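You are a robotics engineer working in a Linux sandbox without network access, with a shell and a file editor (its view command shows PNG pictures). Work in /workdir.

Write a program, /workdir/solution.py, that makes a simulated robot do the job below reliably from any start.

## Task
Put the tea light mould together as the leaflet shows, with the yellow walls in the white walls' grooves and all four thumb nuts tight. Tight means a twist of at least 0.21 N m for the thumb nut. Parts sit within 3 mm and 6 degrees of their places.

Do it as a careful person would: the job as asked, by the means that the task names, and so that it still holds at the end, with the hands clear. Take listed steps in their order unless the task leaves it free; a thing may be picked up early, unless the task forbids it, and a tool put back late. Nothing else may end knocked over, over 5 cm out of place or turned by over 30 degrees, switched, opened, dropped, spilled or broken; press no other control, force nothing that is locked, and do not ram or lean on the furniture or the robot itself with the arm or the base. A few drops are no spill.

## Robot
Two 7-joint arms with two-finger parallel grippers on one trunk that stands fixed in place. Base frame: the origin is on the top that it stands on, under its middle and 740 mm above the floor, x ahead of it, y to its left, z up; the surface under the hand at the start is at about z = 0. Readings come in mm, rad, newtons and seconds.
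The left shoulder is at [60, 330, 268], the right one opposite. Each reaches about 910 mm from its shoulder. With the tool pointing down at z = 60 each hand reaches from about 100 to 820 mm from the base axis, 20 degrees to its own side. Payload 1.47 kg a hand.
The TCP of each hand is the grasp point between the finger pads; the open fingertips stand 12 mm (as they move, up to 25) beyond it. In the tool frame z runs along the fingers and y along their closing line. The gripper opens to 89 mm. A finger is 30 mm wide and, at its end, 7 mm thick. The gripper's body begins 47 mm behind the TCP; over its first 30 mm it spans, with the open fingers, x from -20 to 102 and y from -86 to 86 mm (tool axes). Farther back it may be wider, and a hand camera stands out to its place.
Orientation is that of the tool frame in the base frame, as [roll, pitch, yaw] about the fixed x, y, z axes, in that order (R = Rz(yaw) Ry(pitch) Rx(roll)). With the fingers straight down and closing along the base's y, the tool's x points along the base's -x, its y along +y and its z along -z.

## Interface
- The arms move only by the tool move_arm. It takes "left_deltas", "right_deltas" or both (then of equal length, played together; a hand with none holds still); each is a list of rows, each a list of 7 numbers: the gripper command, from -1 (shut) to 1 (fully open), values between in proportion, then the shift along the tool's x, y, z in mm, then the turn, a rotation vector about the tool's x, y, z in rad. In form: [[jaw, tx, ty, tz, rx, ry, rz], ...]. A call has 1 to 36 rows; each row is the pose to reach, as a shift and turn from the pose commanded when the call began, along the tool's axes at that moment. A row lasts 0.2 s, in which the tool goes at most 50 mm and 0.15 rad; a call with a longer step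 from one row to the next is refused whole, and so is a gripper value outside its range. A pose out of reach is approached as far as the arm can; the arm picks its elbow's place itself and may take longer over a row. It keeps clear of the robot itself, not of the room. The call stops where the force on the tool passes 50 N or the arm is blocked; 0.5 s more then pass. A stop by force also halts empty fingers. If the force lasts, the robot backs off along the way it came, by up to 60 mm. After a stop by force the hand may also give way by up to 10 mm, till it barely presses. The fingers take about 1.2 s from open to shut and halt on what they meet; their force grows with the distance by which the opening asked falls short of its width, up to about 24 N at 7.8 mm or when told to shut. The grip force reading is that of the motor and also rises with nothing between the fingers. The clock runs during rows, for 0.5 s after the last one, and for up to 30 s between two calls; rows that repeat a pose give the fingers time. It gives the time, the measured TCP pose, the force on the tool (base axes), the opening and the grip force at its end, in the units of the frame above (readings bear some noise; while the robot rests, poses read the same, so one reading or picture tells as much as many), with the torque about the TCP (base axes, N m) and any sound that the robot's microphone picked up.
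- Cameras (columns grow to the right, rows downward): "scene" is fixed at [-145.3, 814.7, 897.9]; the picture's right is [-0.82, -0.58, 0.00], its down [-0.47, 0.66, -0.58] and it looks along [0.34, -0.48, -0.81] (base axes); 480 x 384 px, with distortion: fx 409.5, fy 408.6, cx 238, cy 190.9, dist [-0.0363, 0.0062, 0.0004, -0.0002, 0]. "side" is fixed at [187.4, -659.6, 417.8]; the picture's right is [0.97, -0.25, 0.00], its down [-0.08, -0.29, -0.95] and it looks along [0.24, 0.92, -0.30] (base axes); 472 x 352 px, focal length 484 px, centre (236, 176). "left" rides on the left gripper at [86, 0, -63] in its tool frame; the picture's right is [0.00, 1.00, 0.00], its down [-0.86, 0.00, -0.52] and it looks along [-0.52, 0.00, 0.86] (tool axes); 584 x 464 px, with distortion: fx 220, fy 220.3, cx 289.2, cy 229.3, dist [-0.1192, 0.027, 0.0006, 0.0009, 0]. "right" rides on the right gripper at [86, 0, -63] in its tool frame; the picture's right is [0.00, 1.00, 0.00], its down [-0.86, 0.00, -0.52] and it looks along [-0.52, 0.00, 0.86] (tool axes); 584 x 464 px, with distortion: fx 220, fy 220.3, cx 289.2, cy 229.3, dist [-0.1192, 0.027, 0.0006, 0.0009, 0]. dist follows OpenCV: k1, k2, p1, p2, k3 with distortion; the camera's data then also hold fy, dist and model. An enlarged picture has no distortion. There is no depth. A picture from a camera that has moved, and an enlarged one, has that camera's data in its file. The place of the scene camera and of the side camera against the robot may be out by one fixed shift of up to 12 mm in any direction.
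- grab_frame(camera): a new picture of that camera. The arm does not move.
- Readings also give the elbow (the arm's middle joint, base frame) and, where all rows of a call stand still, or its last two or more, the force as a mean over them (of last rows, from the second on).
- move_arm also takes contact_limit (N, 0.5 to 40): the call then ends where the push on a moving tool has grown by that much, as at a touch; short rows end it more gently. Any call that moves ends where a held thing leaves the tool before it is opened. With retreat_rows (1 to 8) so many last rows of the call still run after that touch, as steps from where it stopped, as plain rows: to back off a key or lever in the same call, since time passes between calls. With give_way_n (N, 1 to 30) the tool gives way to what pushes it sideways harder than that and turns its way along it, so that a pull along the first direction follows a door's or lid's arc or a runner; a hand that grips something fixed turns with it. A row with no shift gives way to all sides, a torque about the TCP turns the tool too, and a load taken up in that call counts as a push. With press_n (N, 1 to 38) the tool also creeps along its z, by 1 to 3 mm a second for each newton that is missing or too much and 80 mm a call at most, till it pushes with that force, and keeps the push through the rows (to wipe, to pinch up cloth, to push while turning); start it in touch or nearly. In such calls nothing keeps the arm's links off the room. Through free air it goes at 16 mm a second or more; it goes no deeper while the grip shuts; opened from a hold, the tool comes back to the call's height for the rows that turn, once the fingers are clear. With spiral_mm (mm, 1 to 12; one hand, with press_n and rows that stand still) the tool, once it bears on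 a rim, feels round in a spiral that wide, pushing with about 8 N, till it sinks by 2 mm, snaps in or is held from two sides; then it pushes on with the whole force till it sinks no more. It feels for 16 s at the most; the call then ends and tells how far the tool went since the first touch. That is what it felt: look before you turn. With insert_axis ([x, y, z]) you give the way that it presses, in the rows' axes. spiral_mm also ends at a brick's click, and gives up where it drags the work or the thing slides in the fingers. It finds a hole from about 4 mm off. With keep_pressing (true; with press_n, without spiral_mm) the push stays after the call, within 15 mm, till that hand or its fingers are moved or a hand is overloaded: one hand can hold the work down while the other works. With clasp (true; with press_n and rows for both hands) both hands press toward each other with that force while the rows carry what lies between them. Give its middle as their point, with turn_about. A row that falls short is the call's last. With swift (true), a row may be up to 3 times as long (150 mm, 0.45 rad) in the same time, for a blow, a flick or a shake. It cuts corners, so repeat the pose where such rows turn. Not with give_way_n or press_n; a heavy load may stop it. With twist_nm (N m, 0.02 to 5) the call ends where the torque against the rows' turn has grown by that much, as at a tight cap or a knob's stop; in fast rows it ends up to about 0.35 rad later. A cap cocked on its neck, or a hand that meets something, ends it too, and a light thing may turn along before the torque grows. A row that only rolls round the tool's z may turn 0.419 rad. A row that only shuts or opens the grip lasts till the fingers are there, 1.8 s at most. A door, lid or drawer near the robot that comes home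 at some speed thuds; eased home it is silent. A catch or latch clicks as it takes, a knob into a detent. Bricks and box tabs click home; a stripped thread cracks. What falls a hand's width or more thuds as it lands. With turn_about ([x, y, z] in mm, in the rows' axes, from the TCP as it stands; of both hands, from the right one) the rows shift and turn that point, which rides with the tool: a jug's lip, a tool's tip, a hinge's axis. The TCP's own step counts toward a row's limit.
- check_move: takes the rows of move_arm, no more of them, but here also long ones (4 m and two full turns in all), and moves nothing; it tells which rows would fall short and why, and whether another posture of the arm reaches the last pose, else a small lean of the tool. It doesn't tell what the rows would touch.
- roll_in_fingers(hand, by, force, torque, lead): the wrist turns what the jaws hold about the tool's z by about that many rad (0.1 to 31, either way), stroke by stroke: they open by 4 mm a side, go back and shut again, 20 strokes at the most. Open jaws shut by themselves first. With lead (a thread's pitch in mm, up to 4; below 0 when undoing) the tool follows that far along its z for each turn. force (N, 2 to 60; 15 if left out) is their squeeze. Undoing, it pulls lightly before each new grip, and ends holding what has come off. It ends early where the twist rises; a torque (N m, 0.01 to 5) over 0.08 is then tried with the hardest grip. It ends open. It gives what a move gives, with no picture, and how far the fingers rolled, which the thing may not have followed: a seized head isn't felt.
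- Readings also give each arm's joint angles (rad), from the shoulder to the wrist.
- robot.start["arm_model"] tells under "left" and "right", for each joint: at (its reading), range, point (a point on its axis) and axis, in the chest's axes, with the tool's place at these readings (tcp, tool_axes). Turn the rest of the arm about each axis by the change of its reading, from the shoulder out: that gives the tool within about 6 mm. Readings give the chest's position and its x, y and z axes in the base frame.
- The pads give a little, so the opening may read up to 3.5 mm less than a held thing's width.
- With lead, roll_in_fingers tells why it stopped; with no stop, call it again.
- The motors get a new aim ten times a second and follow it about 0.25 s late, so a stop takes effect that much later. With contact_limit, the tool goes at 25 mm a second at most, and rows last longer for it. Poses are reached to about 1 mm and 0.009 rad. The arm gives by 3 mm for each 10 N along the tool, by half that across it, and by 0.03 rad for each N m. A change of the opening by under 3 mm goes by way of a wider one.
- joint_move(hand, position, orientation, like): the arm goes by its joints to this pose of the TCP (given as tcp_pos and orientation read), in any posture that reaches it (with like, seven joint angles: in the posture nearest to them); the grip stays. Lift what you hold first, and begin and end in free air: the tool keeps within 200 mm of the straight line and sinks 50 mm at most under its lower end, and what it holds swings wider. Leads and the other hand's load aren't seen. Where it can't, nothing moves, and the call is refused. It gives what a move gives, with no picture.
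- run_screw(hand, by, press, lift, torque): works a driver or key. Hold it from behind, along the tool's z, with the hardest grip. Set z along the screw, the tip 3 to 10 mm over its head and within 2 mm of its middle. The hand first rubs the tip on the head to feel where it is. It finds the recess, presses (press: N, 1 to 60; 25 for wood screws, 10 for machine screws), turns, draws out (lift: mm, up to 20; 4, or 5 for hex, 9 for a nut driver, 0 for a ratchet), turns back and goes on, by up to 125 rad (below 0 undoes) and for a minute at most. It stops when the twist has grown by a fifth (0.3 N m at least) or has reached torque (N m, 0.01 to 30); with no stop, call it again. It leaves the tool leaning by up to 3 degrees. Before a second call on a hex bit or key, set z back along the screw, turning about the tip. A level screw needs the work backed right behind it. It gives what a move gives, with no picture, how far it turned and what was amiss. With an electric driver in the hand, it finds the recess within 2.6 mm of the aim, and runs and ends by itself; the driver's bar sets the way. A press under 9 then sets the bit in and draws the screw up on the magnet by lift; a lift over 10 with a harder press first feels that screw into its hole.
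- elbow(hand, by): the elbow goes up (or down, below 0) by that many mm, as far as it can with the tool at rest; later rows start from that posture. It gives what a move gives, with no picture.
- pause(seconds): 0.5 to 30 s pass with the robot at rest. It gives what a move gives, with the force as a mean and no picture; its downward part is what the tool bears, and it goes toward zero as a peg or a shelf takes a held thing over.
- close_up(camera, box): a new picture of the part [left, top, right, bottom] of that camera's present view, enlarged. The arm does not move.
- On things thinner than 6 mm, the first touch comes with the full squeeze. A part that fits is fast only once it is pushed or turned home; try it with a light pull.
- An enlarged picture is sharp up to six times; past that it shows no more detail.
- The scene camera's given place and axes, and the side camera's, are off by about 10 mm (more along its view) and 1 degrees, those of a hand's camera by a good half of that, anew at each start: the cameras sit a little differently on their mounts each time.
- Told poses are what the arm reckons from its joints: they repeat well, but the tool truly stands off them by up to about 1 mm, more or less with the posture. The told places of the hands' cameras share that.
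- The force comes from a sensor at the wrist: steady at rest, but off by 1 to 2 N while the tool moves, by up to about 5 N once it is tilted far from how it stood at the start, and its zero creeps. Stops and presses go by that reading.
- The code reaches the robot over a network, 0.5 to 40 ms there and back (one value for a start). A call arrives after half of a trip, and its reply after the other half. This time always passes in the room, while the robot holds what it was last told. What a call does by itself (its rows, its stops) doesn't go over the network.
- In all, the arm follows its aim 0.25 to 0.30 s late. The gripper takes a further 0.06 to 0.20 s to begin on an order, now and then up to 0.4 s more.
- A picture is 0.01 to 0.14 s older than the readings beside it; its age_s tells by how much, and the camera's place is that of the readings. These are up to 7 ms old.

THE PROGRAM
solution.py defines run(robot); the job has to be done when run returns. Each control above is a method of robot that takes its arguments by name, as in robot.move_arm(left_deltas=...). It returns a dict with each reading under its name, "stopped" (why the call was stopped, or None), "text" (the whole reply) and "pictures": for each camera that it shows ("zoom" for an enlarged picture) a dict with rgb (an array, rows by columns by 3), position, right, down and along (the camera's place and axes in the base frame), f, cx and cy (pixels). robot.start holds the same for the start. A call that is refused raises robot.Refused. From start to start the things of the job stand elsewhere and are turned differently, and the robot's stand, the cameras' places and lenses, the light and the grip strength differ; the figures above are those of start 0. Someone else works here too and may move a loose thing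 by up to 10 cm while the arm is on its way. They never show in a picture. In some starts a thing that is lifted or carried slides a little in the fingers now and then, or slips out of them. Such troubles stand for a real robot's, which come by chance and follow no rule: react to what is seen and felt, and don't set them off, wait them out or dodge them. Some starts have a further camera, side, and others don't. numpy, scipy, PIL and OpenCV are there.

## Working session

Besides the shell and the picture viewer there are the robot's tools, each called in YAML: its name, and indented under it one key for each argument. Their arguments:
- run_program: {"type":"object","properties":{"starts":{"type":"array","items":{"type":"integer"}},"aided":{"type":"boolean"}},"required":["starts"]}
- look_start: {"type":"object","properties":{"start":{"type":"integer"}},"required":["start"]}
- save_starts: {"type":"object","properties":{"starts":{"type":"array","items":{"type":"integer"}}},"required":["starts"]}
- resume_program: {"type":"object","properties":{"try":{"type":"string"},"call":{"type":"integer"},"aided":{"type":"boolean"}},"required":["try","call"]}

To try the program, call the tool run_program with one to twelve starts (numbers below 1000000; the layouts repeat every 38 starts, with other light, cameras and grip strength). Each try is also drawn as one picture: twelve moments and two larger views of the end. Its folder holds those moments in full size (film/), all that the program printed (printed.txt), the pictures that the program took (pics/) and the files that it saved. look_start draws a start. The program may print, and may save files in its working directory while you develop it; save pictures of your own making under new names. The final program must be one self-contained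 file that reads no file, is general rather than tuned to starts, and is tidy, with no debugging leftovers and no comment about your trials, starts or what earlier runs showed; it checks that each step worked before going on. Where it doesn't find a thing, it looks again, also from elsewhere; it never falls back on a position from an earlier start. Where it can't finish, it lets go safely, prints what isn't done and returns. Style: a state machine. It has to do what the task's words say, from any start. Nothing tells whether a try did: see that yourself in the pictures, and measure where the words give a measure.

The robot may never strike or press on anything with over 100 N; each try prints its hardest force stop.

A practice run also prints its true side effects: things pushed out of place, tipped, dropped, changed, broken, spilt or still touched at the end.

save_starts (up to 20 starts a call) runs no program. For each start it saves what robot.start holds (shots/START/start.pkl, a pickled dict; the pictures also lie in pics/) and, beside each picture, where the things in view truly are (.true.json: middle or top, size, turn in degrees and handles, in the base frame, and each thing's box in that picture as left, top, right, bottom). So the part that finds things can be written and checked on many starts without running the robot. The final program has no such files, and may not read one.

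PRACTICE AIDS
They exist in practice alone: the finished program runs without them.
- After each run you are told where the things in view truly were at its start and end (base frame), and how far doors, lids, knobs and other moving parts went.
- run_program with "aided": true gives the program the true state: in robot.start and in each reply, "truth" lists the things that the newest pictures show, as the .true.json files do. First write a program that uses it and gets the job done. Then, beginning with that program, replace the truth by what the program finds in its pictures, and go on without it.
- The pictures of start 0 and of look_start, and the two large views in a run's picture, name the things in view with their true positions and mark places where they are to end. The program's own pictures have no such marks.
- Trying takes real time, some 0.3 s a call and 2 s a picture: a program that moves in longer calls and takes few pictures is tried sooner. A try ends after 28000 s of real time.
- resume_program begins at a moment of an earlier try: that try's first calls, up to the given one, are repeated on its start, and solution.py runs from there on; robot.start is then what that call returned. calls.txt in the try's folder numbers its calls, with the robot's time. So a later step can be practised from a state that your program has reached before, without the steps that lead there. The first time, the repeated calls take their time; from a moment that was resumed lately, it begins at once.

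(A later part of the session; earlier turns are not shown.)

```bash
cd /workdir; grep -n "INJECTED" runs/037_*/trace.txt | cut -c1-120; for s in 80 81 85 94; do echo "== $s"; python3 dev/tr.py 037:$s | awk '/INJECTED/{f=1} f' | cut -c1-220 | head -32; done
```

```text
runs/037_start80/trace.txt:34:INJECTED drop of long wall at [290. 270. 142.]
runs/037_start81/trace.txt:52:INJECTED drop of short wall at [352. 203. 131.]
runs/037_start81/trace.txt:87:INJECTED drop of clamp bar at [305. 373. 127.]
runs/037_start83/trace.txt:39:INJECTED drop of long wall at [362.  39. 137.]
runs/037_start83/trace.txt:100:INJECTED drop of clamp bar at [330. 111. 122.]
runs/037_start84/trace.txt:61:INJECTED drop of clamp bar at [334.  86. 118.]
runs/037_start84/trace.txt:114:INJECTED drop of thumb nut at [288.  92. 114.]
runs/037_start85/trace.txt:78:INJECTED drop of clamp bar at [381.  83. 113.]
runs/037_start86/trace.txt:61:INJECTED drop of clamp bar at [314.  -2. 118.]
runs/037_start86/trace.txt:97:INJECTED drop of thumb nut at [271.  -4. 119.]
runs/037_start87/trace.txt:16:INJECTED drop of mould core at [372. 120.  77.]
runs/037_start87/trace.txt:87:INJECTED drop of clamp bar at [378. 170. 121.]
runs/037_start89/trace.txt:52:INJECTED drop of short wall at [324.  50. 114.]
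runs/037_start89/trace.txt:95:INJECTED drop of clamp bar at [350.  28. 133.]
runs/037_start90/trace.txt:25:INJECTED drop of long wall at [352. 134. 144.]
runs/037_start90/trace.txt:79:INJECTED drop of clamp bar at [445. 102. 125.]
runs/037_start92/trace.txt:43:INJECTED drop of short wall at [300. 131. 127.]
runs/037_start92/trace.txt:78:INJECTED drop of clamp bar at [277. -67. 123.]
runs/037_start93/trace.txt:27:INJECTED drop of long wall at [215. 118. 150.]
runs/037_start93/trace.txt:72:INJECTED drop of clamp bar at [263.  20. 118.]
runs/037_start94/trace.txt:97:INJECTED drop of clamp bar at [311. -20. 132.]
== 80
INJECTED drop of L at [290. 270. 142.]
n135 t163 cpu8.9 search -> choose C#1(331,239,29) C#0(331,307,29) L#0(369,273,40) missing [0, 1, 0, 0, 0] scenery 3 rest 1
n152 t180 cpu9.2 search -> choose  missing [0, 1, 0, 0, 0] scenery 3 rest 1
n169 t205 cpu8.0 search -> choose  missing [0, 1, 0, 0, 0] scenery 3 rest 1
n186 t231 cpu8.4 search -> choose  missing [0, 1, 0, 0, 0] scenery 3 rest 1
n203 t256 cpu9.2 search -> choose L(247,271,18 up [-0.01  0.89  0.45]) missing [0, 0, 0, 0, 0] scenery 3 rest 1
n220 t282 cpu9.6 choose left N(197,174,8) -> None [381. 521.  28.] cost 5.3 lean -0.13 open 43
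n243 t325 cpu3.0 choose -> rethink
n243 t325 cpu0.0 rethink -> survey
n243 t325 cpu4.3 survey -> choose N(380,520,7) missing [0, 1, 0, 0, 0] scenery 3 rest 1
n259 t342 cpu9.8 search -> choose L(247,271,18 up [-0.    0.89  0.45]) missing [0, 0, 0, 0, 0] scenery 3 rest 1
n276 t365 cpu3.4 choose -> rethink
n276 t365 cpu0.0 rethink -> survey
n276 t365 cpu4.3 survey -> choose  missing [0, 1, 0, 0, 0] scenery 3 rest 1
n292 t394 cpu9.2 search -> choose  missing [0, 1, 0, 0, 0] scenery 3 rest 1
n309 t418 cpu6.5 search -> choose  missing [0, 1, 0, 0, 0] scenery 3 rest 1
n326 t446 cpu3.9 search -> choose  missing [0, 1, 0, 0, 0] scenery 3 rest 1
n339 t465 cpu5.7 search -> choose  missing [0, 1, 0, 0, 0] scenery 3 rest 1
n356 t486 cpu6.7 search -> choose  missing [0, 1, 0, 0, 0] scenery 3 rest 1
n373 t509 cpu9.4 search -> choose  missing [0, 1, 0, 0, 0] scenery 3 rest 1
n390 t533 cpu9.1 search -> choose  missing [0, 1, 0, 0, 0] scenery 3 rest 1
n407 t559 cpu8.4 search -> choose  missing [0, 1, 0, 0, 0] scenery 3 rest 1
n424 t585 cpu9.5 search -> choose  missing [0, 1, 0, 0, 0] scenery 3 rest 1
n441 t610 cpu6.6 search -> choose  missing [0, 1, 0, 0, 0] scenery 3 rest 1
n458 t637 cpu6.5 search -> choose  missing [0, 1, 0, 0, 0] scenery 3 rest 1
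n475 t660 cpu0.0 choose -> rethink
n475 t660 cpu0.0 rethink -> survey
n475 t660 cpu4.1 survey -> choose  missing [0, 1, 0, 0, 0] scenery 3 rest 1
n491 t680 cpu6.1 search -> choose  missing [0, 1, 0, 0, 0] scenery 3 rest 1
n508 t703 cpu4.1 search -> choose  missing [0, 1, 0, 0, 0] scenery 3 rest 1
n521 t722 cpu6.1 search -> choose  missing [0, 1, 0, 0, 0] scenery 3 rest 1
n538 t743 cpu6.5 search -> choose  missing [0, 1, 0, 0, 0] scenery 3 rest 1
== 81
INJECTED drop of S at [352. 203. 131.]
n188 t244 cpu6.2 search -> choose C#0(321,307,30) C#1(338,241,30) L#0(366,284,40) L#1(293,264,40) S#0(310,349,40) S(398,129,6 up [-0. -1.  0.]) missing [0, 0, 0, 0, 0] scenery 3 rest 1
n205 t263 cpu8.8 choose left S(398,129,6 up [-0. -1.  0.]) -> None [323. 530.  25.] cost 8.0 lean -0.52 open 81
n228 t304 cpu0.2 choose left S(340,520,20) -> 1 [349. 200.  66.] cost 3.1 lean -0.00 open 28
n251 t327 cpu0.0 insert -> release h 0.1
n255 t335 cpu0.7 choose left B(271,38,16) -> 1 [352. 185.  86.] cost 3.6 lean 0.00 open 52
n278 t354 cpu0.0 insert -> release h -0.5
n282 t361 cpu0.2 choose left B(316,-20,16) -> 0 [306. 363.  86.] cost 3.7 lean 0.00 open 52
INJECTED drop of B at [305. 373. 127.]
n303 t382 cpu9.4 search -> choose B#1(353,185,64) S#1(349,199,40) B(294,414,4) missing [0, 0, 0, 0, 0] scenery 3 rest 1
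n320 t401 cpu1.7 choose -> rethink
n320 t401 cpu0.0 rethink -> survey
n320 t401 cpu4.0 survey -> choose  missing [0, 0, 0, 0, 0] scenery 3 rest 1
n339 t420 cpu1.4 search -> choose  missing [0, 0, 0, 0, 0] scenery 3 rest 1
n358 t444 cpu1.5 choose -> rethink
n358 t444 cpu0.0 rethink -> survey
n358 t444 cpu3.9 survey -> choose  missing [0, 0, 0, 0, 0] scenery 3 rest 1
n377 t454 cpu1.4 search -> choose  missing [0, 0, 0, 0, 0] scenery 3 rest 1
n396 t478 cpu1.7 choose -> rethink
n396 t478 cpu0.0 rethink -> survey
n396 t478 cpu3.9 survey -> choose B(661,22,4) missing [0, 0, 0, 0, 0] scenery 3 rest 1
n415 t489 cpu1.2 search -> choose  missing [0, 0, 0, 0, 0] scenery 3 rest 1
n434 t513 cpu1.5 choose -> rethink
n434 t513 cpu0.0 rethink -> finish
n434 t513 cpu0.1 finish -> None
== 85
INJECTED drop of B at [381.  83. 113.]
n287 t354 cpu9.7 search -> choose C#0(324,81,30) C#1(256,80,30) L#1(289,119,40) L#0(291,43,40) S#1(213,79,40) S#0(367,82,40) B#1(198,78,64) B(437,92,4) missing [0, 0, 0, 0, 0] scenery 3 rest 1
n306 t380 cpu5.5 choose -> rethink
n306 t380 cpu0.0 rethink -> survey
n306 t380 cpu5.6 survey -> choose  missing [0, 0, 0, 0, 0] scenery 3 rest 1
n322 t409 cpu1.3 search -> choose  missing [0, 0, 0, 0, 0] scenery 3 rest 1
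n339 t434 cpu5.9 choose -> rethink
n339 t434 cpu0.0 rethink -> survey
n339 t434 cpu5.5 survey -> choose  missing [0, 0, 0, 0, 0] scenery 3 rest 1
n355 t455 cpu1.4 search -> choose  missing [0, 0, 0, 0, 0] scenery 3 rest 1
n372 t481 cpu5.6 choose -> rethink
n372 t481 cpu0.0 rethink -> survey
n372 t481 cpu5.3 survey -> choose  missing [0, 0, 0, 1, 0] scenery 3 rest 1
n388 t501 cpu8.8 search -> choose  missing [0, 0, 0, 1, 0] scenery 3 rest 1
n405 t527 cpu7.8 search -> choose  missing [0, 0, 0, 1, 0] scenery 3 rest 1
n424 t559 cpu5.5 search -> choose  missing [0, 0, 0, 1, 0] scenery 3 rest 1
n441 t584 cpu8.0 search -> choose  missing [0, 0, 0, 1, 0] scenery 3 rest 1
n460 t616 cpu6.7 search -> choose  missing [0, 0, 0, 1, 0] scenery 3 rest 1
n479 t651 cpu8.3 search -> choose  missing [0, 0, 0, 1, 0] scenery 3 rest 1
n498 t682 cpu8.0 search -> choose  missing [0, 0, 0, 1, 0] scenery 3 rest 1
n515 t708 cpu7.1 search -> choose  missing [0, 0, 0, 1, 0] scenery 3 rest 1
n532 t733 cpu6.9 search -> choose  missing [0, 0, 0, 1, 0] scenery 3 rest 1
n549 t756 cpu0.0 choose -> rethink
n549 t756 cpu0.0 rethink -> finish
n549 t756 cpu0.1 finish -> None
== 94
INJECTED drop of B at [311. -20. 132.]
n377 t509 cpu10.8 search -> choose N(377,-201,8) B(315,-14,74 up [-0.01  0.59  0.81]) missing [0, 0, 0, 0, 0] scenery 3 rest 1
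n396 t540 cpu6.2 choose left B(315,-14,74 up [-0.01  0.59  0.81]) -> None [180.   7.  26.] cost 14.6 lean 0.01 open 52
n420 t583 cpu0.7 choose left B(180,19,4) -> 0 [331. 158.  86.] cost 1.3 lean -0.00 open 52
n442 t602 cpu0.0 insert -> release h -0.7
n446 t609 cpu14.5 choose -> rethink
n446 t609 cpu0.0 rethink -> survey
n446 t609 cpu4.6 survey -> choose B#0(331,157,64) missing [0, 0, 0, 0, 0] scenery 3 rest 1
n462 t638 cpu1.7 search -> choose  missing [0, 0, 0, 0, 0] scenery 3 rest 1
n479 t664 cpu14.2 choose -> rethink
n479 t664 cpu0.0 rethink -> survey
n479 t664 cpu5.1 survey -> choose  missing [0, 0, 0, 0, 0] scenery 3 rest 1
n495 t693 cpu1.7 search -> choose  missing [0, 0, 0, 0, 0] scenery 3 rest 1
n512 t720 cpu14.3 choose -> rethink
n512 t720 cpu0.0 rethink -> survey
n512 t720 cpu4.5 survey -> choose  missing [0, 0, 0, 1, 0] scenery 3 rest 1
n528 t749 cpu9.7 search -> choose  missing [0, 0, 0, 1, 0] scenery 3 rest 1
n545 t775 cpu6.2 search -> choose  missing [0, 0, 0, 1, 0] scenery 3 rest 1
n564 t810 cpu6.1 search -> choose  missing [0, 0, 0, 1, 0] scenery 3 rest 1
n581 t834 cpu8.4 search -> choose  missing [0, 0, 0, 1, 0] scenery 3 rest 1
n600 t868 cpu6.2 search -> choose  missing [0, 0, 0, 1, 0] scenery 3 rest 1
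n617 t893 cpu9.8 search -> choose B(587,291,64 up [0.48 0.78 0.4 ]) missing [0, 0, 0, 0, 0] scenery 3 rest 1
n634 t917 cpu6.0 choose -> rethink
n634 t917 cpu0.0 rethink -> finish
n634 t917 cpu0.0 finish -> None
```

```bash
cd /workdir; grep -nE "\] \* |\) \* \(|\* \(not|\* \(kind" src/*.py | grep -E "\] \*" | cut -c1-200
```

```text
src/a_geometry.py:79:    return np.array([a[1] * b[2] - a[2] * b[1], a[2] * b[0] - a[0] * b[2], a[0] * b[1] - a[1] * b[0]])
src/a_geometry.py:104:    return np.c_[np.cos(angles), np.sin(angles)] * radius + centre
src/c_vision.py:102:        counts, *bins = np.histogram2d(*colours[:, :2].T, 80, [(-1, 1)] * 2)
src/c_vision.py:159:        grid = self.pixels[:, None] + steps[None, :, None] * self.across[:, None]
src/c_vision.py:302:            normals += [unit(np.array([b[1] - a[1], a[0] - b[0]]))] * count
src/c_vision.py:424:            turns = turns @ Rotation.from_rotvec(moves[:, 3:] * turn_per_mm(kind)).as_matrix()
src/d_world.py:38:        return np.percentile(np.argwhere(self.margins > 0), 99.8, axis=0)[::-1] * self.CELL + TABLE_AREA[0]
src/d_world.py:78:        things = self.robot_parts + self.scenery + self.rest + [(PLATE, self.plate)] * (self.plate is not None)
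src/d_world.py:225:                          [(0, y) for y in foot], [(-1, 0)] * len(foot), np.arange(-24, 25) * 0.02)
src/d_world.py:281:        for level in levels or [REST_TOP] * (kind is BAR) + [0.0]:
src/d_world.py:386:    own_up = unit(up * (1, 1, 0)) if kind.round and axis < 2 else np.eye(3)[axis] * np.sign(up[axis])
src/e_hand.py:35:    return a @ nudge(np.r_[step[:3, 3], turn_of(step)] * part)
src/e_hand.py:218:        return self.follow([between(self.aim, goal, part) for part in eased(count)] + [goal] * hold, **options)
src/e_hand.py:247:        reply = self.robot.move_arm(**{self.name + "_deltas": self.rows([self.aim] * 4)}, press_n=force,
src/f_plan.py:176:            stops = [way / 2] * int(way.any()) + [way + by * UP for by in (10, 25, 40)]
src/f_plan.py:212:        aside, options = upright(0, 0, 0, bearing + roll)[:2, 1] * 55, []
src/f_plan.py:234:        ways_out = [tool @ shift(z=-HOVER)] + [raised(tool, 70)] * placing
src/g_job.py:266:            self.world.phantoms += [(kind, part.pose)] * (not part.upright or self.stalls > 1)
src/g_job.py:314:            world.phantoms += [(part.kind, part.pose)] * (world.hidden_share(part, view.camera[:3, 3]) < 0.3)
```

```bash
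cd /workdir && wc -l src/*.py && cat src/g_job.py
```

```text
    22 src/0_head.py
   251 src/a_geometry.py
   167 src/b_parts.py
   446 src/c_vision.py
   389 src/d_world.py
   283 src/e_hand.py
   372 src/f_plan.py
   545 src/g_job.py
  2475 total


# ----------------------------------------------------------------------------
# The job, as a state machine: each state is a method that returns the next one
# ----------------------------------------------------------------------------

SURVEY_HEIGHT = 380.0
SURVEY_LINE = (560, 310, 60, -190)
SAGGED = (0.5, 0.5, 4, 0.004, 0.003, 0.012)     # how a held part may have moved, in upright axes
ASKEW = (7, 1, 5, 0.015, 0.15, 0.015)           # the same after a knock, in the tool's axes
LIFT_LIMIT = 7.0            # N; half of what would lift the plate along with a part that has jammed
TIGHT_TWIST = 0.3           # N m, with a margin over the 0.21 that is asked for
TIPS_OVER_BAR = 5.5         # while a nut is tightened; tips that rub on the bar would feign a twist
SEATING_ATTEMPTS = 3        # with one grip, before the part is put down and gripped anew
MAX_SETBACKS, MAX_STALLS, MAX_CHOICES, MAX_ROLLS = 30, 4, 100, 7


class Setback(Exception):
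    """A step that did not work out."""


class Job:
    def __init__(self, robot):
        self.robot = robot
        self.hands = [Hand(robot, name) for name in ("left", "right")]
        self.world = World(self.hands)
        self.planner = Planner(self.world, self.hands)
        self.plan = None
        self.holding = False
        self.spots = []         # places that need a closer look
        self.tour = []          # places to try while a part is missing
        self.setbacks = self.stalls = self.choices = 0

    def run(self):
        state = self.survey
        while state is not None:
            try:
                state = state()
            except (Setback, self.robot.Refused, ArithmeticError, LookupError, ValueError, cv2.error) as setback:
                print(f"Setback in {state.__name__}: {setback}")
                self.setbacks += 1
                state = self.recover if self.setbacks < MAX_SETBACKS else self.finish

    # --- moving about ---

    @staticmethod
    def move(stopped):
        if stopped:
            raise Setback(f"the arm was {stopped}")

    def try_travel(self, hand, goal, load=None):
        for poses in self.planner.ways(hand, hand.aim, hand.present_roll(), goal, hand.opening, load):
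            if hand.can_follow(thinned(poses, 24)):
                hand.came_by = [goal, hand.aim]
                self.move(hand.follow(poses + [goal]))
                return np.linalg.norm(hand.tool[:3, 3] - goal[:3, 3]) < 6 and angle_between(hand.tool, goal) < 0.06
        return False

    def travel(self, hand, goal, load=None):
        """Goes to the goal through free air: directly, from above, by the hand's easiest place, or back as it came."""
        middle, above = tool_pose(340, 0.75 * hand.shoulder[1], 300, 0.0), raised(goal, 130)
        for detour in ([], [above], [middle], [middle, above], hand.came_by + [middle]):
            legs = zip(detour, detour[1:] + [goal])
            if (all(any(self.planner.ways(hand, a, hand.roll(a), b, hand.opening, load)) for a, b in legs)
                    and all(self.try_travel(hand, stop, load) for stop in detour + [goal])):
                return
        raise Setback("no clear way")

    def mind_arm(self, hand, goal):
        """Sets the elbow so that the tool can shift on to the goal, with the forearm and the wrist clear."""
        if hand.stretch(goal) < FOLDED:
            hand.swing_elbow_aside()
        else:
            hand.raise_elbow(70 - 55 * slant(goal))
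        if not hand.can_follow([goal]):
            raise Setback("the arm cannot get there")
        links = hand.present_links() + goal[:3, 3] - hand.tool[:3, 3]
        if self.world.arm_clearance(links, [self.plan.part, TRUNK]) < 0:
            raise Setback("there is no room for the arm")

    def park(self, hand):
        goal = tool_pose(190, hand.side * 620, SURVEY_HEIGHT, hand.side * 1.1)
        if gap(hand.aim, goal) > 20:
            self.travel(hand, goal)

    def make_way_for(self, hand):
        for other in self.hands:
            if other is not hand:
                self.park(other)

    def withdraw(self, hand):
        """Draws the fingers back from among things, or else lifts the hand a little."""
        goal = raised(hand.aim, np.clip(200 - hand.aim[2, 3], 0, 50))
        if hand.among_things:
            goal = hand.aim @ shift(z=-HOVER)
        self.move(hand.line(goal, step=16, hold=1))
        if hand.among_things and np.linalg.norm(hand.tool[:3, 3] - goal[:3, 3]) > HOVER / 2:
            hand.raise_elbow(0)
            raise Setback("the hand did not get clear")
        hand.among_things = False

    def straighten(self, hand):
        """Brings an arm back into its usual posture if slanting work has left its wrist bent over backward."""
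        if hand.wrist_backward:
            self.make_way_for(hand)
            self.travel(hand, tool_pose(300, 0.75 * hand.shoulder[1], SURVEY_HEIGHT, 0.0))
        if hand.wrist_backward:
            self.move(hand.take_usual_posture())

    def best(self, plans, tries=40):
        """The cheapest plan that the arm can go through; plans like one that it cannot are put off."""
        for _ in range(tries):
            if not plans:
                break
            plan = min(plans, key=lambda p: p.cost)
            self.make_way_for(plan.hand)
            fault = self.planner.rehearse(plan)
            if fault is None:
                return plan
            plans = [other for other in plans if other is not plan and other.pick is not fault]
            for other in plans:
                other.cost += 3 * (other.place is fault) + (other.pick is plan.pick) + (other.hand is plan.hand)
        return None

    # --- looking ---

    def look_round(self, hand, spot, take_picture, rolls=(-2.1, -0.7, 0.7, 2.1), heights=(175, 300)):
        """Pictures of a spot from several sides."""
        views = []
        for roll in rolls[::1 if hand.present_roll() < 0 else -1]:
            if any(self.try_travel(hand, tool) for tool in self.planner.viewpoints(hand, spot, roll, heights)):
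                hand.pause()
                views.append(take_picture())
        return views

    def calibrate(self, hand, far_views=()):
        """Finds how the hand's camera really sits, from pictures of the plate taken from afar and all round."""
        world = self.world
        take_picture = functools.partial(hand.close_up, PLATE, world.plate, 35)
        far_views = far_views or self.look_round(hand, world.plate, take_picture, [0.0], [SURVEY_HEIGHT])
        views = self.look_round(hand, world.plate, take_picture)
        if len(views) < 2:
            raise Setback("the plate is out of this camera's sight")
        if not world.calibrate(hand, views + far_views):
            raise Setback("the plate was not seen well enough to check the camera")

    def lose(self, part, spot):
        """Has a part looked for, first at that spot."""
        if part.seat is None:
            self.world.forget(part)
        part.doubted = True
        self.spots.insert(0, shift(*spot[:2, 3]))
        self.tour = self.world.tour(spot)

    def look_at_load(self, reach=None):
        """Measures the held part and, with a reach, the plate in the same picture."""
        plan, world = self.plan, self.world
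        hand, part = plan.hand, plan.part
        hand.pause()
        part.pose = hand.tool @ plan.in_hand
        view = hand.close_up(PLATE, world.plate, 15) if reach else hand.close_up(part.kind.shape, part.pose, 25)
        things, level = world.things(part, PLATE), turned(UP, heading(view.tool))
        near, fit = (fit_pose([view], part.kind.shape, part.pose, SAGGED, far, things, level) for far in (1.5, 9))
        fit = fit if fit.score > 1.12 * near.score else near
        if fit.support < (0.95 if plan.attempts else 0.8):
            askew = fit_pose([view], part.kind.shape, part.pose, ASKEW, 14, things, view.tool)
            askew = fit_pose([view], part.kind.shape, askew.pose, np.divide(ASKEW, 3), 3, things, view.tool)
            fit = askew if askew.score > 1.12 * fit.score else fit
        if fit.support < 0.5:
            plan.attempts += SEATING_ATTEMPTS
            raise Setback(f"the {part.kind.name} is not seen as it should be in the fingers")
        part.pose, plan.in_hand = fit.pose, inverse(view.tool) @ fit.pose
        if reach and world.track_plate([view], world.plate, reach) is False:
            raise Setback("the plate is not where it was")

    # --- the held part against its target ---

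    def goal_tool(self, height=0.0):
        """The tool pose that has the held part at that height over its target."""
        return self.world.plate @ raised(self.plan.target, height) @ inverse(self.plan.in_hand)

    def entry_height(self):
        kind = self.plan.part.kind
        return kind.entry - (self.plan.target[2, 3] - kind.height / 2)

    def height_over_seat(self):
        plan = self.plan
        return (inverse(self.world.plate) @ plan.hand.tool @ plan.in_hand)[2, 3] - plan.target[2, 3]

    def touch_down(self, stopped):
        """Passes a stop by contact, but not the loss of the part."""
        if stopped and self.plan.hand.opening < self.plan.width - 6:
            self.move(stopped)

    # --- states: finding ---

    def survey(self):
        """Looks over the whole table from above."""
        world, hand = self.world, self.hands[0]
        if world.plate is None:
            for each in self.hands:
                self.move(each.line(raised(each.aim, SURVEY_HEIGHT - each.aim[2, 3])))
        self.make_way_for(hand)
        views, ahead = [], 300 + 40 * math.sin(2 * self.setbacks)
        for y in SURVEY_LINE[::1 if hand.aim[1, 3] > np.mean(SURVEY_LINE) else -1]:
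            if self.try_travel(hand, tool_pose(ahead, y, SURVEY_HEIGHT, 0.0, 0.3)):
                hand.pause()
                views.append(hand.picture())
        if not hand.calibrated:
            world.find_scenery(views)
        if not world.find_plate(views) and world.plate is None:
            raise Setback("the plate was not found")
        world.note_floor(views)
        if not hand.calibrated:
            self.calibrate(hand, world.nearest_views(views, world.plate, 3))
            world.find_scenery(views)
        for kind in filter(world.missing, LEAFLET_ORDER):
            world.adopt(kind, world.standing_fits(views, kind, TABLE_AREA))
        world.note_rest()
        world.note_floor(views)
        self.tour = world.tour(shift(400, -400))
        return self.choose

    def search(self):
        """Looks closely at one spot: for missing parts, and whether the others are still as they were."""
        world, spot = self.world, self.spots.pop(0)
        hand = min(self.hands, key=lambda h: gap(shift(*h.shoulder), spot) + 330 * (not h.calibrated) - 150 * h.side)
        self.make_way_for(hand)
        if not hand.calibrated:
            self.calibrate(hand)
        hand.grip(8)
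        views = self.look_round(hand, spot, hand.picture)
        if len(views) < 2:
            return self.choose
        plate_lost = gap(spot, world.plate) < 200 and not world.find_plate(views)
        for place in world.take_in(views, spot):
            self.tour = world.tour(place)
        return self.survey if plate_lost else self.choose

    def choose(self):
        """Decides what comes next: a closer look, a stray part, the leaflet's next part, or the end."""
        world, self.plan = self.world, None
        self.choices += 1
        if self.choices > MAX_CHOICES:
            return self.finish
        for hand in self.hands:
            self.straighten(hand)
        if not self.spots and self.tour and any(world.missing(kind) for kind in LEAFLET_ORDER):
            self.spots.append(self.tour.pop(0))
        if self.spots:
            return self.search
        if world.due() is None:
            return self.finish
        self.plan = next(filter(None, map(self.best, self.options(world.due()))), None)
        return self.approach if self.plan else self.rethink

    def rethink(self):
        """With no part of the due kind within sight and reach: has them all looked for afresh."""
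        kind = self.world.due()
        self.stalls += 1
        self.planner.spurned.clear()
        self.world.tumbled.add(kind)
        if not self.world.loose(kind):
            self.world.phantoms.clear()
        for part in self.world.loose(kind):
            self.world.phantoms += [(kind, part.pose)] * (not part.upright or self.stalls > 1)
            self.lose(part, part.pose)
        return self.survey if self.stalls < MAX_STALLS else self.finish

    def options(self, kind):
        """Lists of plans, in the order in which they are preferred."""
        world, planner = self.world, self.planner
        due = world.loose(kind)

        def shunts(part):
            return itertools.islice(planner.shunt_plans(part), 4)

        for part in world.loose():
            if world.lies_on_mould(part) or not part.upright:
                yield planner.direct_plans(part) if part in due else []
                yield from shunts(part)
        if kind is NUT:
            yield [plan for nut in world.seated(NUT) if not nut.tight for plan in planner.tightening_plans(nut)]
        yield [plan for part in due for plan in planner.direct_plans(part)]
        for part in due:
            yield from shunts(part)
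        for part, other in itertools.product(due, world.loose()):
            if other is not part and separation(part.kind.shape, part.pose, other.kind.shape, other.pose, 30) < 30:
                yield from shunts(other)

    # --- states: moving a part ---

    def approach(self):
        """Goes to just short of the part and looks whether it is still as planned."""
        plan, world = self.plan, self.world
        hand, part = plan.hand, plan.part
        if not hand.calibrated:
            self.calibrate(hand)
        hand.set_opening(plan.pick.opening)
        expected = part.pose
        first, *lower = stand_offs(hand, expected @ plan.on_part)
        self.travel(hand, first)
        self.mind_arm(hand, expected @ plan.on_part)
        for stop in lower:
            self.move(hand.line(stop, step=20))
        hand.pause()
        if part.seat is not None:
            if world.track_plate([hand.close_up(PLATE, world.plate, 15)], world.plate, 8) is False:
                raise Setback("the plate is not where it was")
            return self.reach
        view = hand.picture()
        fit = world.fit_part([view], part.kind, part.pose, 9, part)
        if fit is None:
            world.phantoms += [(part.kind, part.pose)] * (world.hidden_share(part, view.camera[:3, 3]) < 0.3)
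            raise Setback(f"the {part.kind.name} is not where it was")
        part.lay(fit.pose)
        if gap(part.pose, expected) > 12 or angle_between(part.pose, expected) > 0.2:
            return self.choose
        return self.reach

    def reach(self):
        """Brings the open fingers round the part."""
        plan = self.plan
        hand, tool = plan.hand, plan.part.pose @ plan.on_part
        hand.among_things = plan.touched = True
        self.move(hand.line(tool @ shift(z=-45), step=25))
        self.move(hand.line(tool, step=5, hold=1, contact_limit=6))
        if np.linalg.norm(hand.tool[:3, 3] - tool[:3, 3]) > 4:
            raise Setback(f"the hand did not get to the {plan.part.kind.name}")
        return self.grasp if plan.part.seat is None else self.tighten

    def grasp(self):
        plan, world = self.plan, self.world
        hand, part, kind = plan.hand, plan.part, plan.part.kind
        fit = world.fit_part([hand.picture()], kind, part.pose, 3, part)
        if fit is None or gap(fit.pose, part.pose) > 4 or angle_between(fit.pose, part.pose) > 0.3:
            raise Setback(f"the {kind.name} is no longer between the fingers")
        hand.grip(0)
        if not plan.width - 5 < hand.opening < plan.width + 2.5:
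            raise Setback(f"the fingers closed to {hand.opening:.0f} mm on the {kind.name}")
        self.holding, hand.among_things = True, False
        plan.in_hand = plan.in_hand.copy()
        plan.in_hand[[0, 2], 3] = (inverse(hand.tool) @ fit.pose)[[0, 2], 3]
        clear, lifted = plan.lifting(hand.aim)
        if world.lies_on_mould(part):
            self.move(hand.line(raised(hand.aim, 25), step=4, contact_limit=LIFT_LIMIT))
        elif gap(clear, hand.aim) > 1:
            self.move(hand.line(clear, step=10))
        self.move(hand.line(lifted, step=20))
        return self.carry

    def carry(self):
        plan = self.plan
        goal = self.goal_tool()
        if plan.part.kind is LONG_WALL and plan.place.seat is not None:
            goal[:3, 3] += 0.8 * (self.world.plate[:3, 3] - (goal @ plan.in_hand)[:3, 3]) * (1, 1, 0)
        self.travel(plan.hand, plan.arrival(goal), plan.load)
        self.mind_arm(plan.hand, goal)
        if plan.hand.aim[2, 3] > plan.over(goal)[2, 3] + 10:
            self.move(plan.hand.line(plan.over(goal), step=20))
        return self.set_down if plan.place.seat is None else self.align

    def set_down(self):
        """Lowers the part onto the table."""
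        plan, hand = self.plan, self.plan.hand
        if plan.attempts <= 2 * SEATING_ATTEMPTS:
            self.look_at_load()
        lowest = gripper(round(plan.width)).bottom(self.goal_tool())
        self.move(hand.line(self.goal_tool(14), step=20))
        self.touch_down(hand.line(self.goal_tool(max(-2.5, 0.3 - lowest)), step=2, hold=1, contact_limit=3))
        return self.release

    def align(self):
        """Brings the held part to just over the studs, pin or grooves."""
        plan, hand = self.plan, self.plan.hand
        height = self.entry_height() + 7
        self.look_at_load(6)
        self.move(hand.line(plan.over(self.goal_tool())))
        self.move(hand.line(self.goal_tool(height), step=15))
        self.look_at_load(2)
        if self.world.clearance([(gripper(round(plan.width)), self.goal_tool())], [plan.part]) < -0.5:
            plan.attempts += SEATING_ATTEMPTS
            raise Setback(f"the {plan.part.kind.name} has slid too far in the fingers")
        self.move(hand.line(self.goal_tool(height - 3)))
        return self.insert

    def insert(self):
        """Lowers the part into its seat, feeling for the way in where it bears on a rim."""
        plan = self.plan
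        hand, kind = plan.hand, plan.part.kind
        entry, heights = self.entry_height(), [self.height_over_seat()]
        while heights[-1] > -2:
            heights.append(heights[-1] - (4.0 if 7 < heights[-1] < entry - 4 else 1.5))
        self.touch_down(hand.follow([self.goal_tool(h) for h in heights[1:]], contact_limit=6))
        before = math.inf
        while 1.2 < self.height_over_seat() < min(kind.guided, before - 4):
            before = self.height_over_seat()
            self.touch_down(hand.press(7 if kind is NUT else 14))
        on_rim = entry - 2.4 < self.height_over_seat() < entry + 3
        if on_rim and (kind.round or plan.attempts):
            self.touch_down(hand.press(10, spiral_mm=4))
        lowest, highest = (3.0, entry - 1.4) if kind is NUT else (-5.0, min(entry - 2.4, 7.0))
        if not lowest < self.height_over_seat() < highest:
            raise Setback(f"the {kind.name} stopped {self.height_over_seat():.1f} mm over its seat")
        plan.part.seat, plan.part.on_plate = plan.place.seat, raised(plan.target, THREAD_LENGTH * (kind is NUT))
        centred = np.linalg.norm(plan.in_hand[:2, 3]) < 1.2 and plan.in_hand[2, 2] < -0.999
        return self.tighten if kind is NUT and centred else self.release

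    def tighten(self):
        """Runs the nut down its stud until the twist rises, and rises again at once with a fresh grip."""
        hand, nut = self.plan.hand, self.plan.part
        self.holding, hand.among_things = False, True
        seat, attitude = NUT.seats[nut.seat], hand.aim
        for regrips in range(MAX_ROLLS):
            rolled, stopped = hand.screw(31, TIGHT_TWIST, THREAD_PITCH)
            left = max(nut.on_plate[2, 3] - seat[2, 3] - rolled * THREAD_PITCH / (2 * math.pi), 0.0)
            nut.on_plate = raised(seat, left)
            if stopped and "twist" not in stopped:
                raise Setback(f"the nut did not come tight: {stopped}")
            if stopped and regrips and rolled < 1.2:
                nut.tight = left < 1.2
                nut.on_plate = seat if nut.tight else nut.on_plate
                return self.release if nut.tight else self.unscrew
            height = self.world.plate[2, 3] + BAR_TOP + left + TIPS_OVER_BAR + fingertip(NUT.width)
            self.move(hand.turn_to(attitude, height - hand.aim[2, 3]))
        raise Setback("the nut turns without coming tight")

    def unscrew(self):
        """Takes off a nut that has jammed short of the bar."""
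        plan = self.plan
        hand, nut = plan.hand, plan.part
        attitude = upright(0, 0, 0, hand.bearing(hand.aim) - STROKE / 2) @ FINGERS_DOWN
        for _ in range(MAX_ROLLS):
            self.move(hand.turn_to(attitude))
            if hand.screw(-31, 2 * TIGHT_TWIST, -THREAD_PITCH)[1]:
                break
        hand.grip(0)
        self.holding, hand.among_things = True, False
        plan.place.seat, plan.target, nut.seat = nut.seat, frame(plan.target[:3, :3], NUT.seats[nut.seat][:3, 3]), None
        raise Setback("the nut had jammed on its stud")

    def release(self):
        plan, world = self.plan, self.world
        hand, part = plan.hand, plan.part
        self.holding, hand.among_things = False, True
        hand.grip(plan.place.opening)
        if part.seat is None:
            part.lay(levelled(part.kind, world.plate @ plan.target))
        else:
            part.pose = world.plate @ part.on_plate
        self.withdraw(hand)
        return self.verify

    def verify(self):
        """Checks by sight that the part has stayed where it was left."""
        plan, world = self.plan, self.world
        hand, part = plan.hand, plan.part
        if part.seat is None:
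            stayed = world.confirm([hand.picture()], part)
        else:
            view = hand.close_up(PLATE, world.plate, 15)
            stayed = world.track_plate([view], world.plate, 9) is not False and world.confirm([view], part)
        if not stayed:
            raise Setback(f"the {part.kind.name} is not seen where it was left")
        return self.choose

    # --- states: setbacks and the end ---

    def recover(self):
        """Gets the hand clear after a setback, and has the place looked at again."""
        plan = self.plan
        if plan is None:
            for hand in self.hands:
                self.withdraw(hand)
            return self.survey
        hand, part = plan.hand, plan.part
        hand.pause()
        if self.holding and hand.opening > plan.width - 6:
            return self.reconsider
        if not self.holding and part.seat is None:
            self.planner.spurned.append(part.pose @ plan.on_part)
        if plan.touched and part.seat is None:
            self.world.tumbled.add(part.kind)
        for core in self.world.seated(CORE):
            core.doubted = self.holding and not self.world.seated(BAR)
        self.lose(part, hand.tool if self.holding else part.pose)
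        self.plan, self.holding = None, False
        if hand.among_things:
            hand.grip(plan.pick.opening)
        self.withdraw(hand)
        return self.choose

    def reconsider(self):
        """With the part still in the fingers: tries a seat again, or takes the part to the table."""
        plan, world = self.plan, self.world
        hand = plan.hand
        plan.attempts += 1
        self.move(hand.line(raised(hand.tool, 0.5)))
        if plan.attempts > 5 * SEATING_ATTEMPTS or hand.line(plan.over(hand.aim), step=5, contact_limit=LIFT_LIMIT):
            self.let_go()
            raise Setback(f"the {plan.part.kind.name} had to be let go")
        to_seat = plan.place.seat is not None
        self.planner.spurned.append(plan.place.tool)
        if to_seat:
            self.try_travel(hand, raised(hand.aim, 260 - hand.aim[2, 3]), plan.load)
            hand.pause()
            plan.part.pose = hand.tool @ plan.in_hand
            to_seat = world.find_plate([hand.picture()]) and plan.attempts < SEATING_ATTEMPTS
            if not to_seat:
                self.spots.append(world.plate)
        for place in self.planner.places_for_load(plan, to_seat)[:12]:
            if self.try_travel(hand, plan.arrival(place.tool), plan.load) and hand.can_follow([place.tool]):
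                plan.aim_at(place, world.plate)
                return self.carry
        raise Setback(f"no place for the {plan.part.kind.name}")

    def let_go(self):
        """Lowers the held part onto whatever is under it and opens the fingers."""
        plan, hand = self.plan, self.plan.hand
        start, underside = hand.aim, plan.part.kind.shape.bottom(hand.aim @ plan.in_hand)
        hand.line(raised(start, -underside), step=5, contact_limit=4)
        hand.grip(plan.width + 12)
        plan.part.pose = hand.tool @ plan.in_hand
        self.holding, hand.among_things = False, True

    def finish(self):
        """Takes the hands clear and tells what is left undone."""
        world = self.world
        for hand in self.hands:
            try:
                if self.plan is not None and self.plan.hand is hand:
                    if self.holding:
                        self.let_go()
                    self.withdraw(hand)
                self.park(hand)
            except (Setback, self.robot.Refused) as setback:
                print(f"The {hand.name} hand stays where it is: {setback}")
        undone = [f"{len(world.open_seats(kind))} x {kind.name} not in place" for kind in LEAFLET_ORDER
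                  if world.open_seats(kind)]
        undone += ["a thumb nut is not tight" for nut in world.seated(NUT) if not nut.tight]
        print("Not done: " + "; ".join(undone) if undone else "The mould is put together and all four nuts are tight.")


def run(robot):
    Job(robot).run()
```

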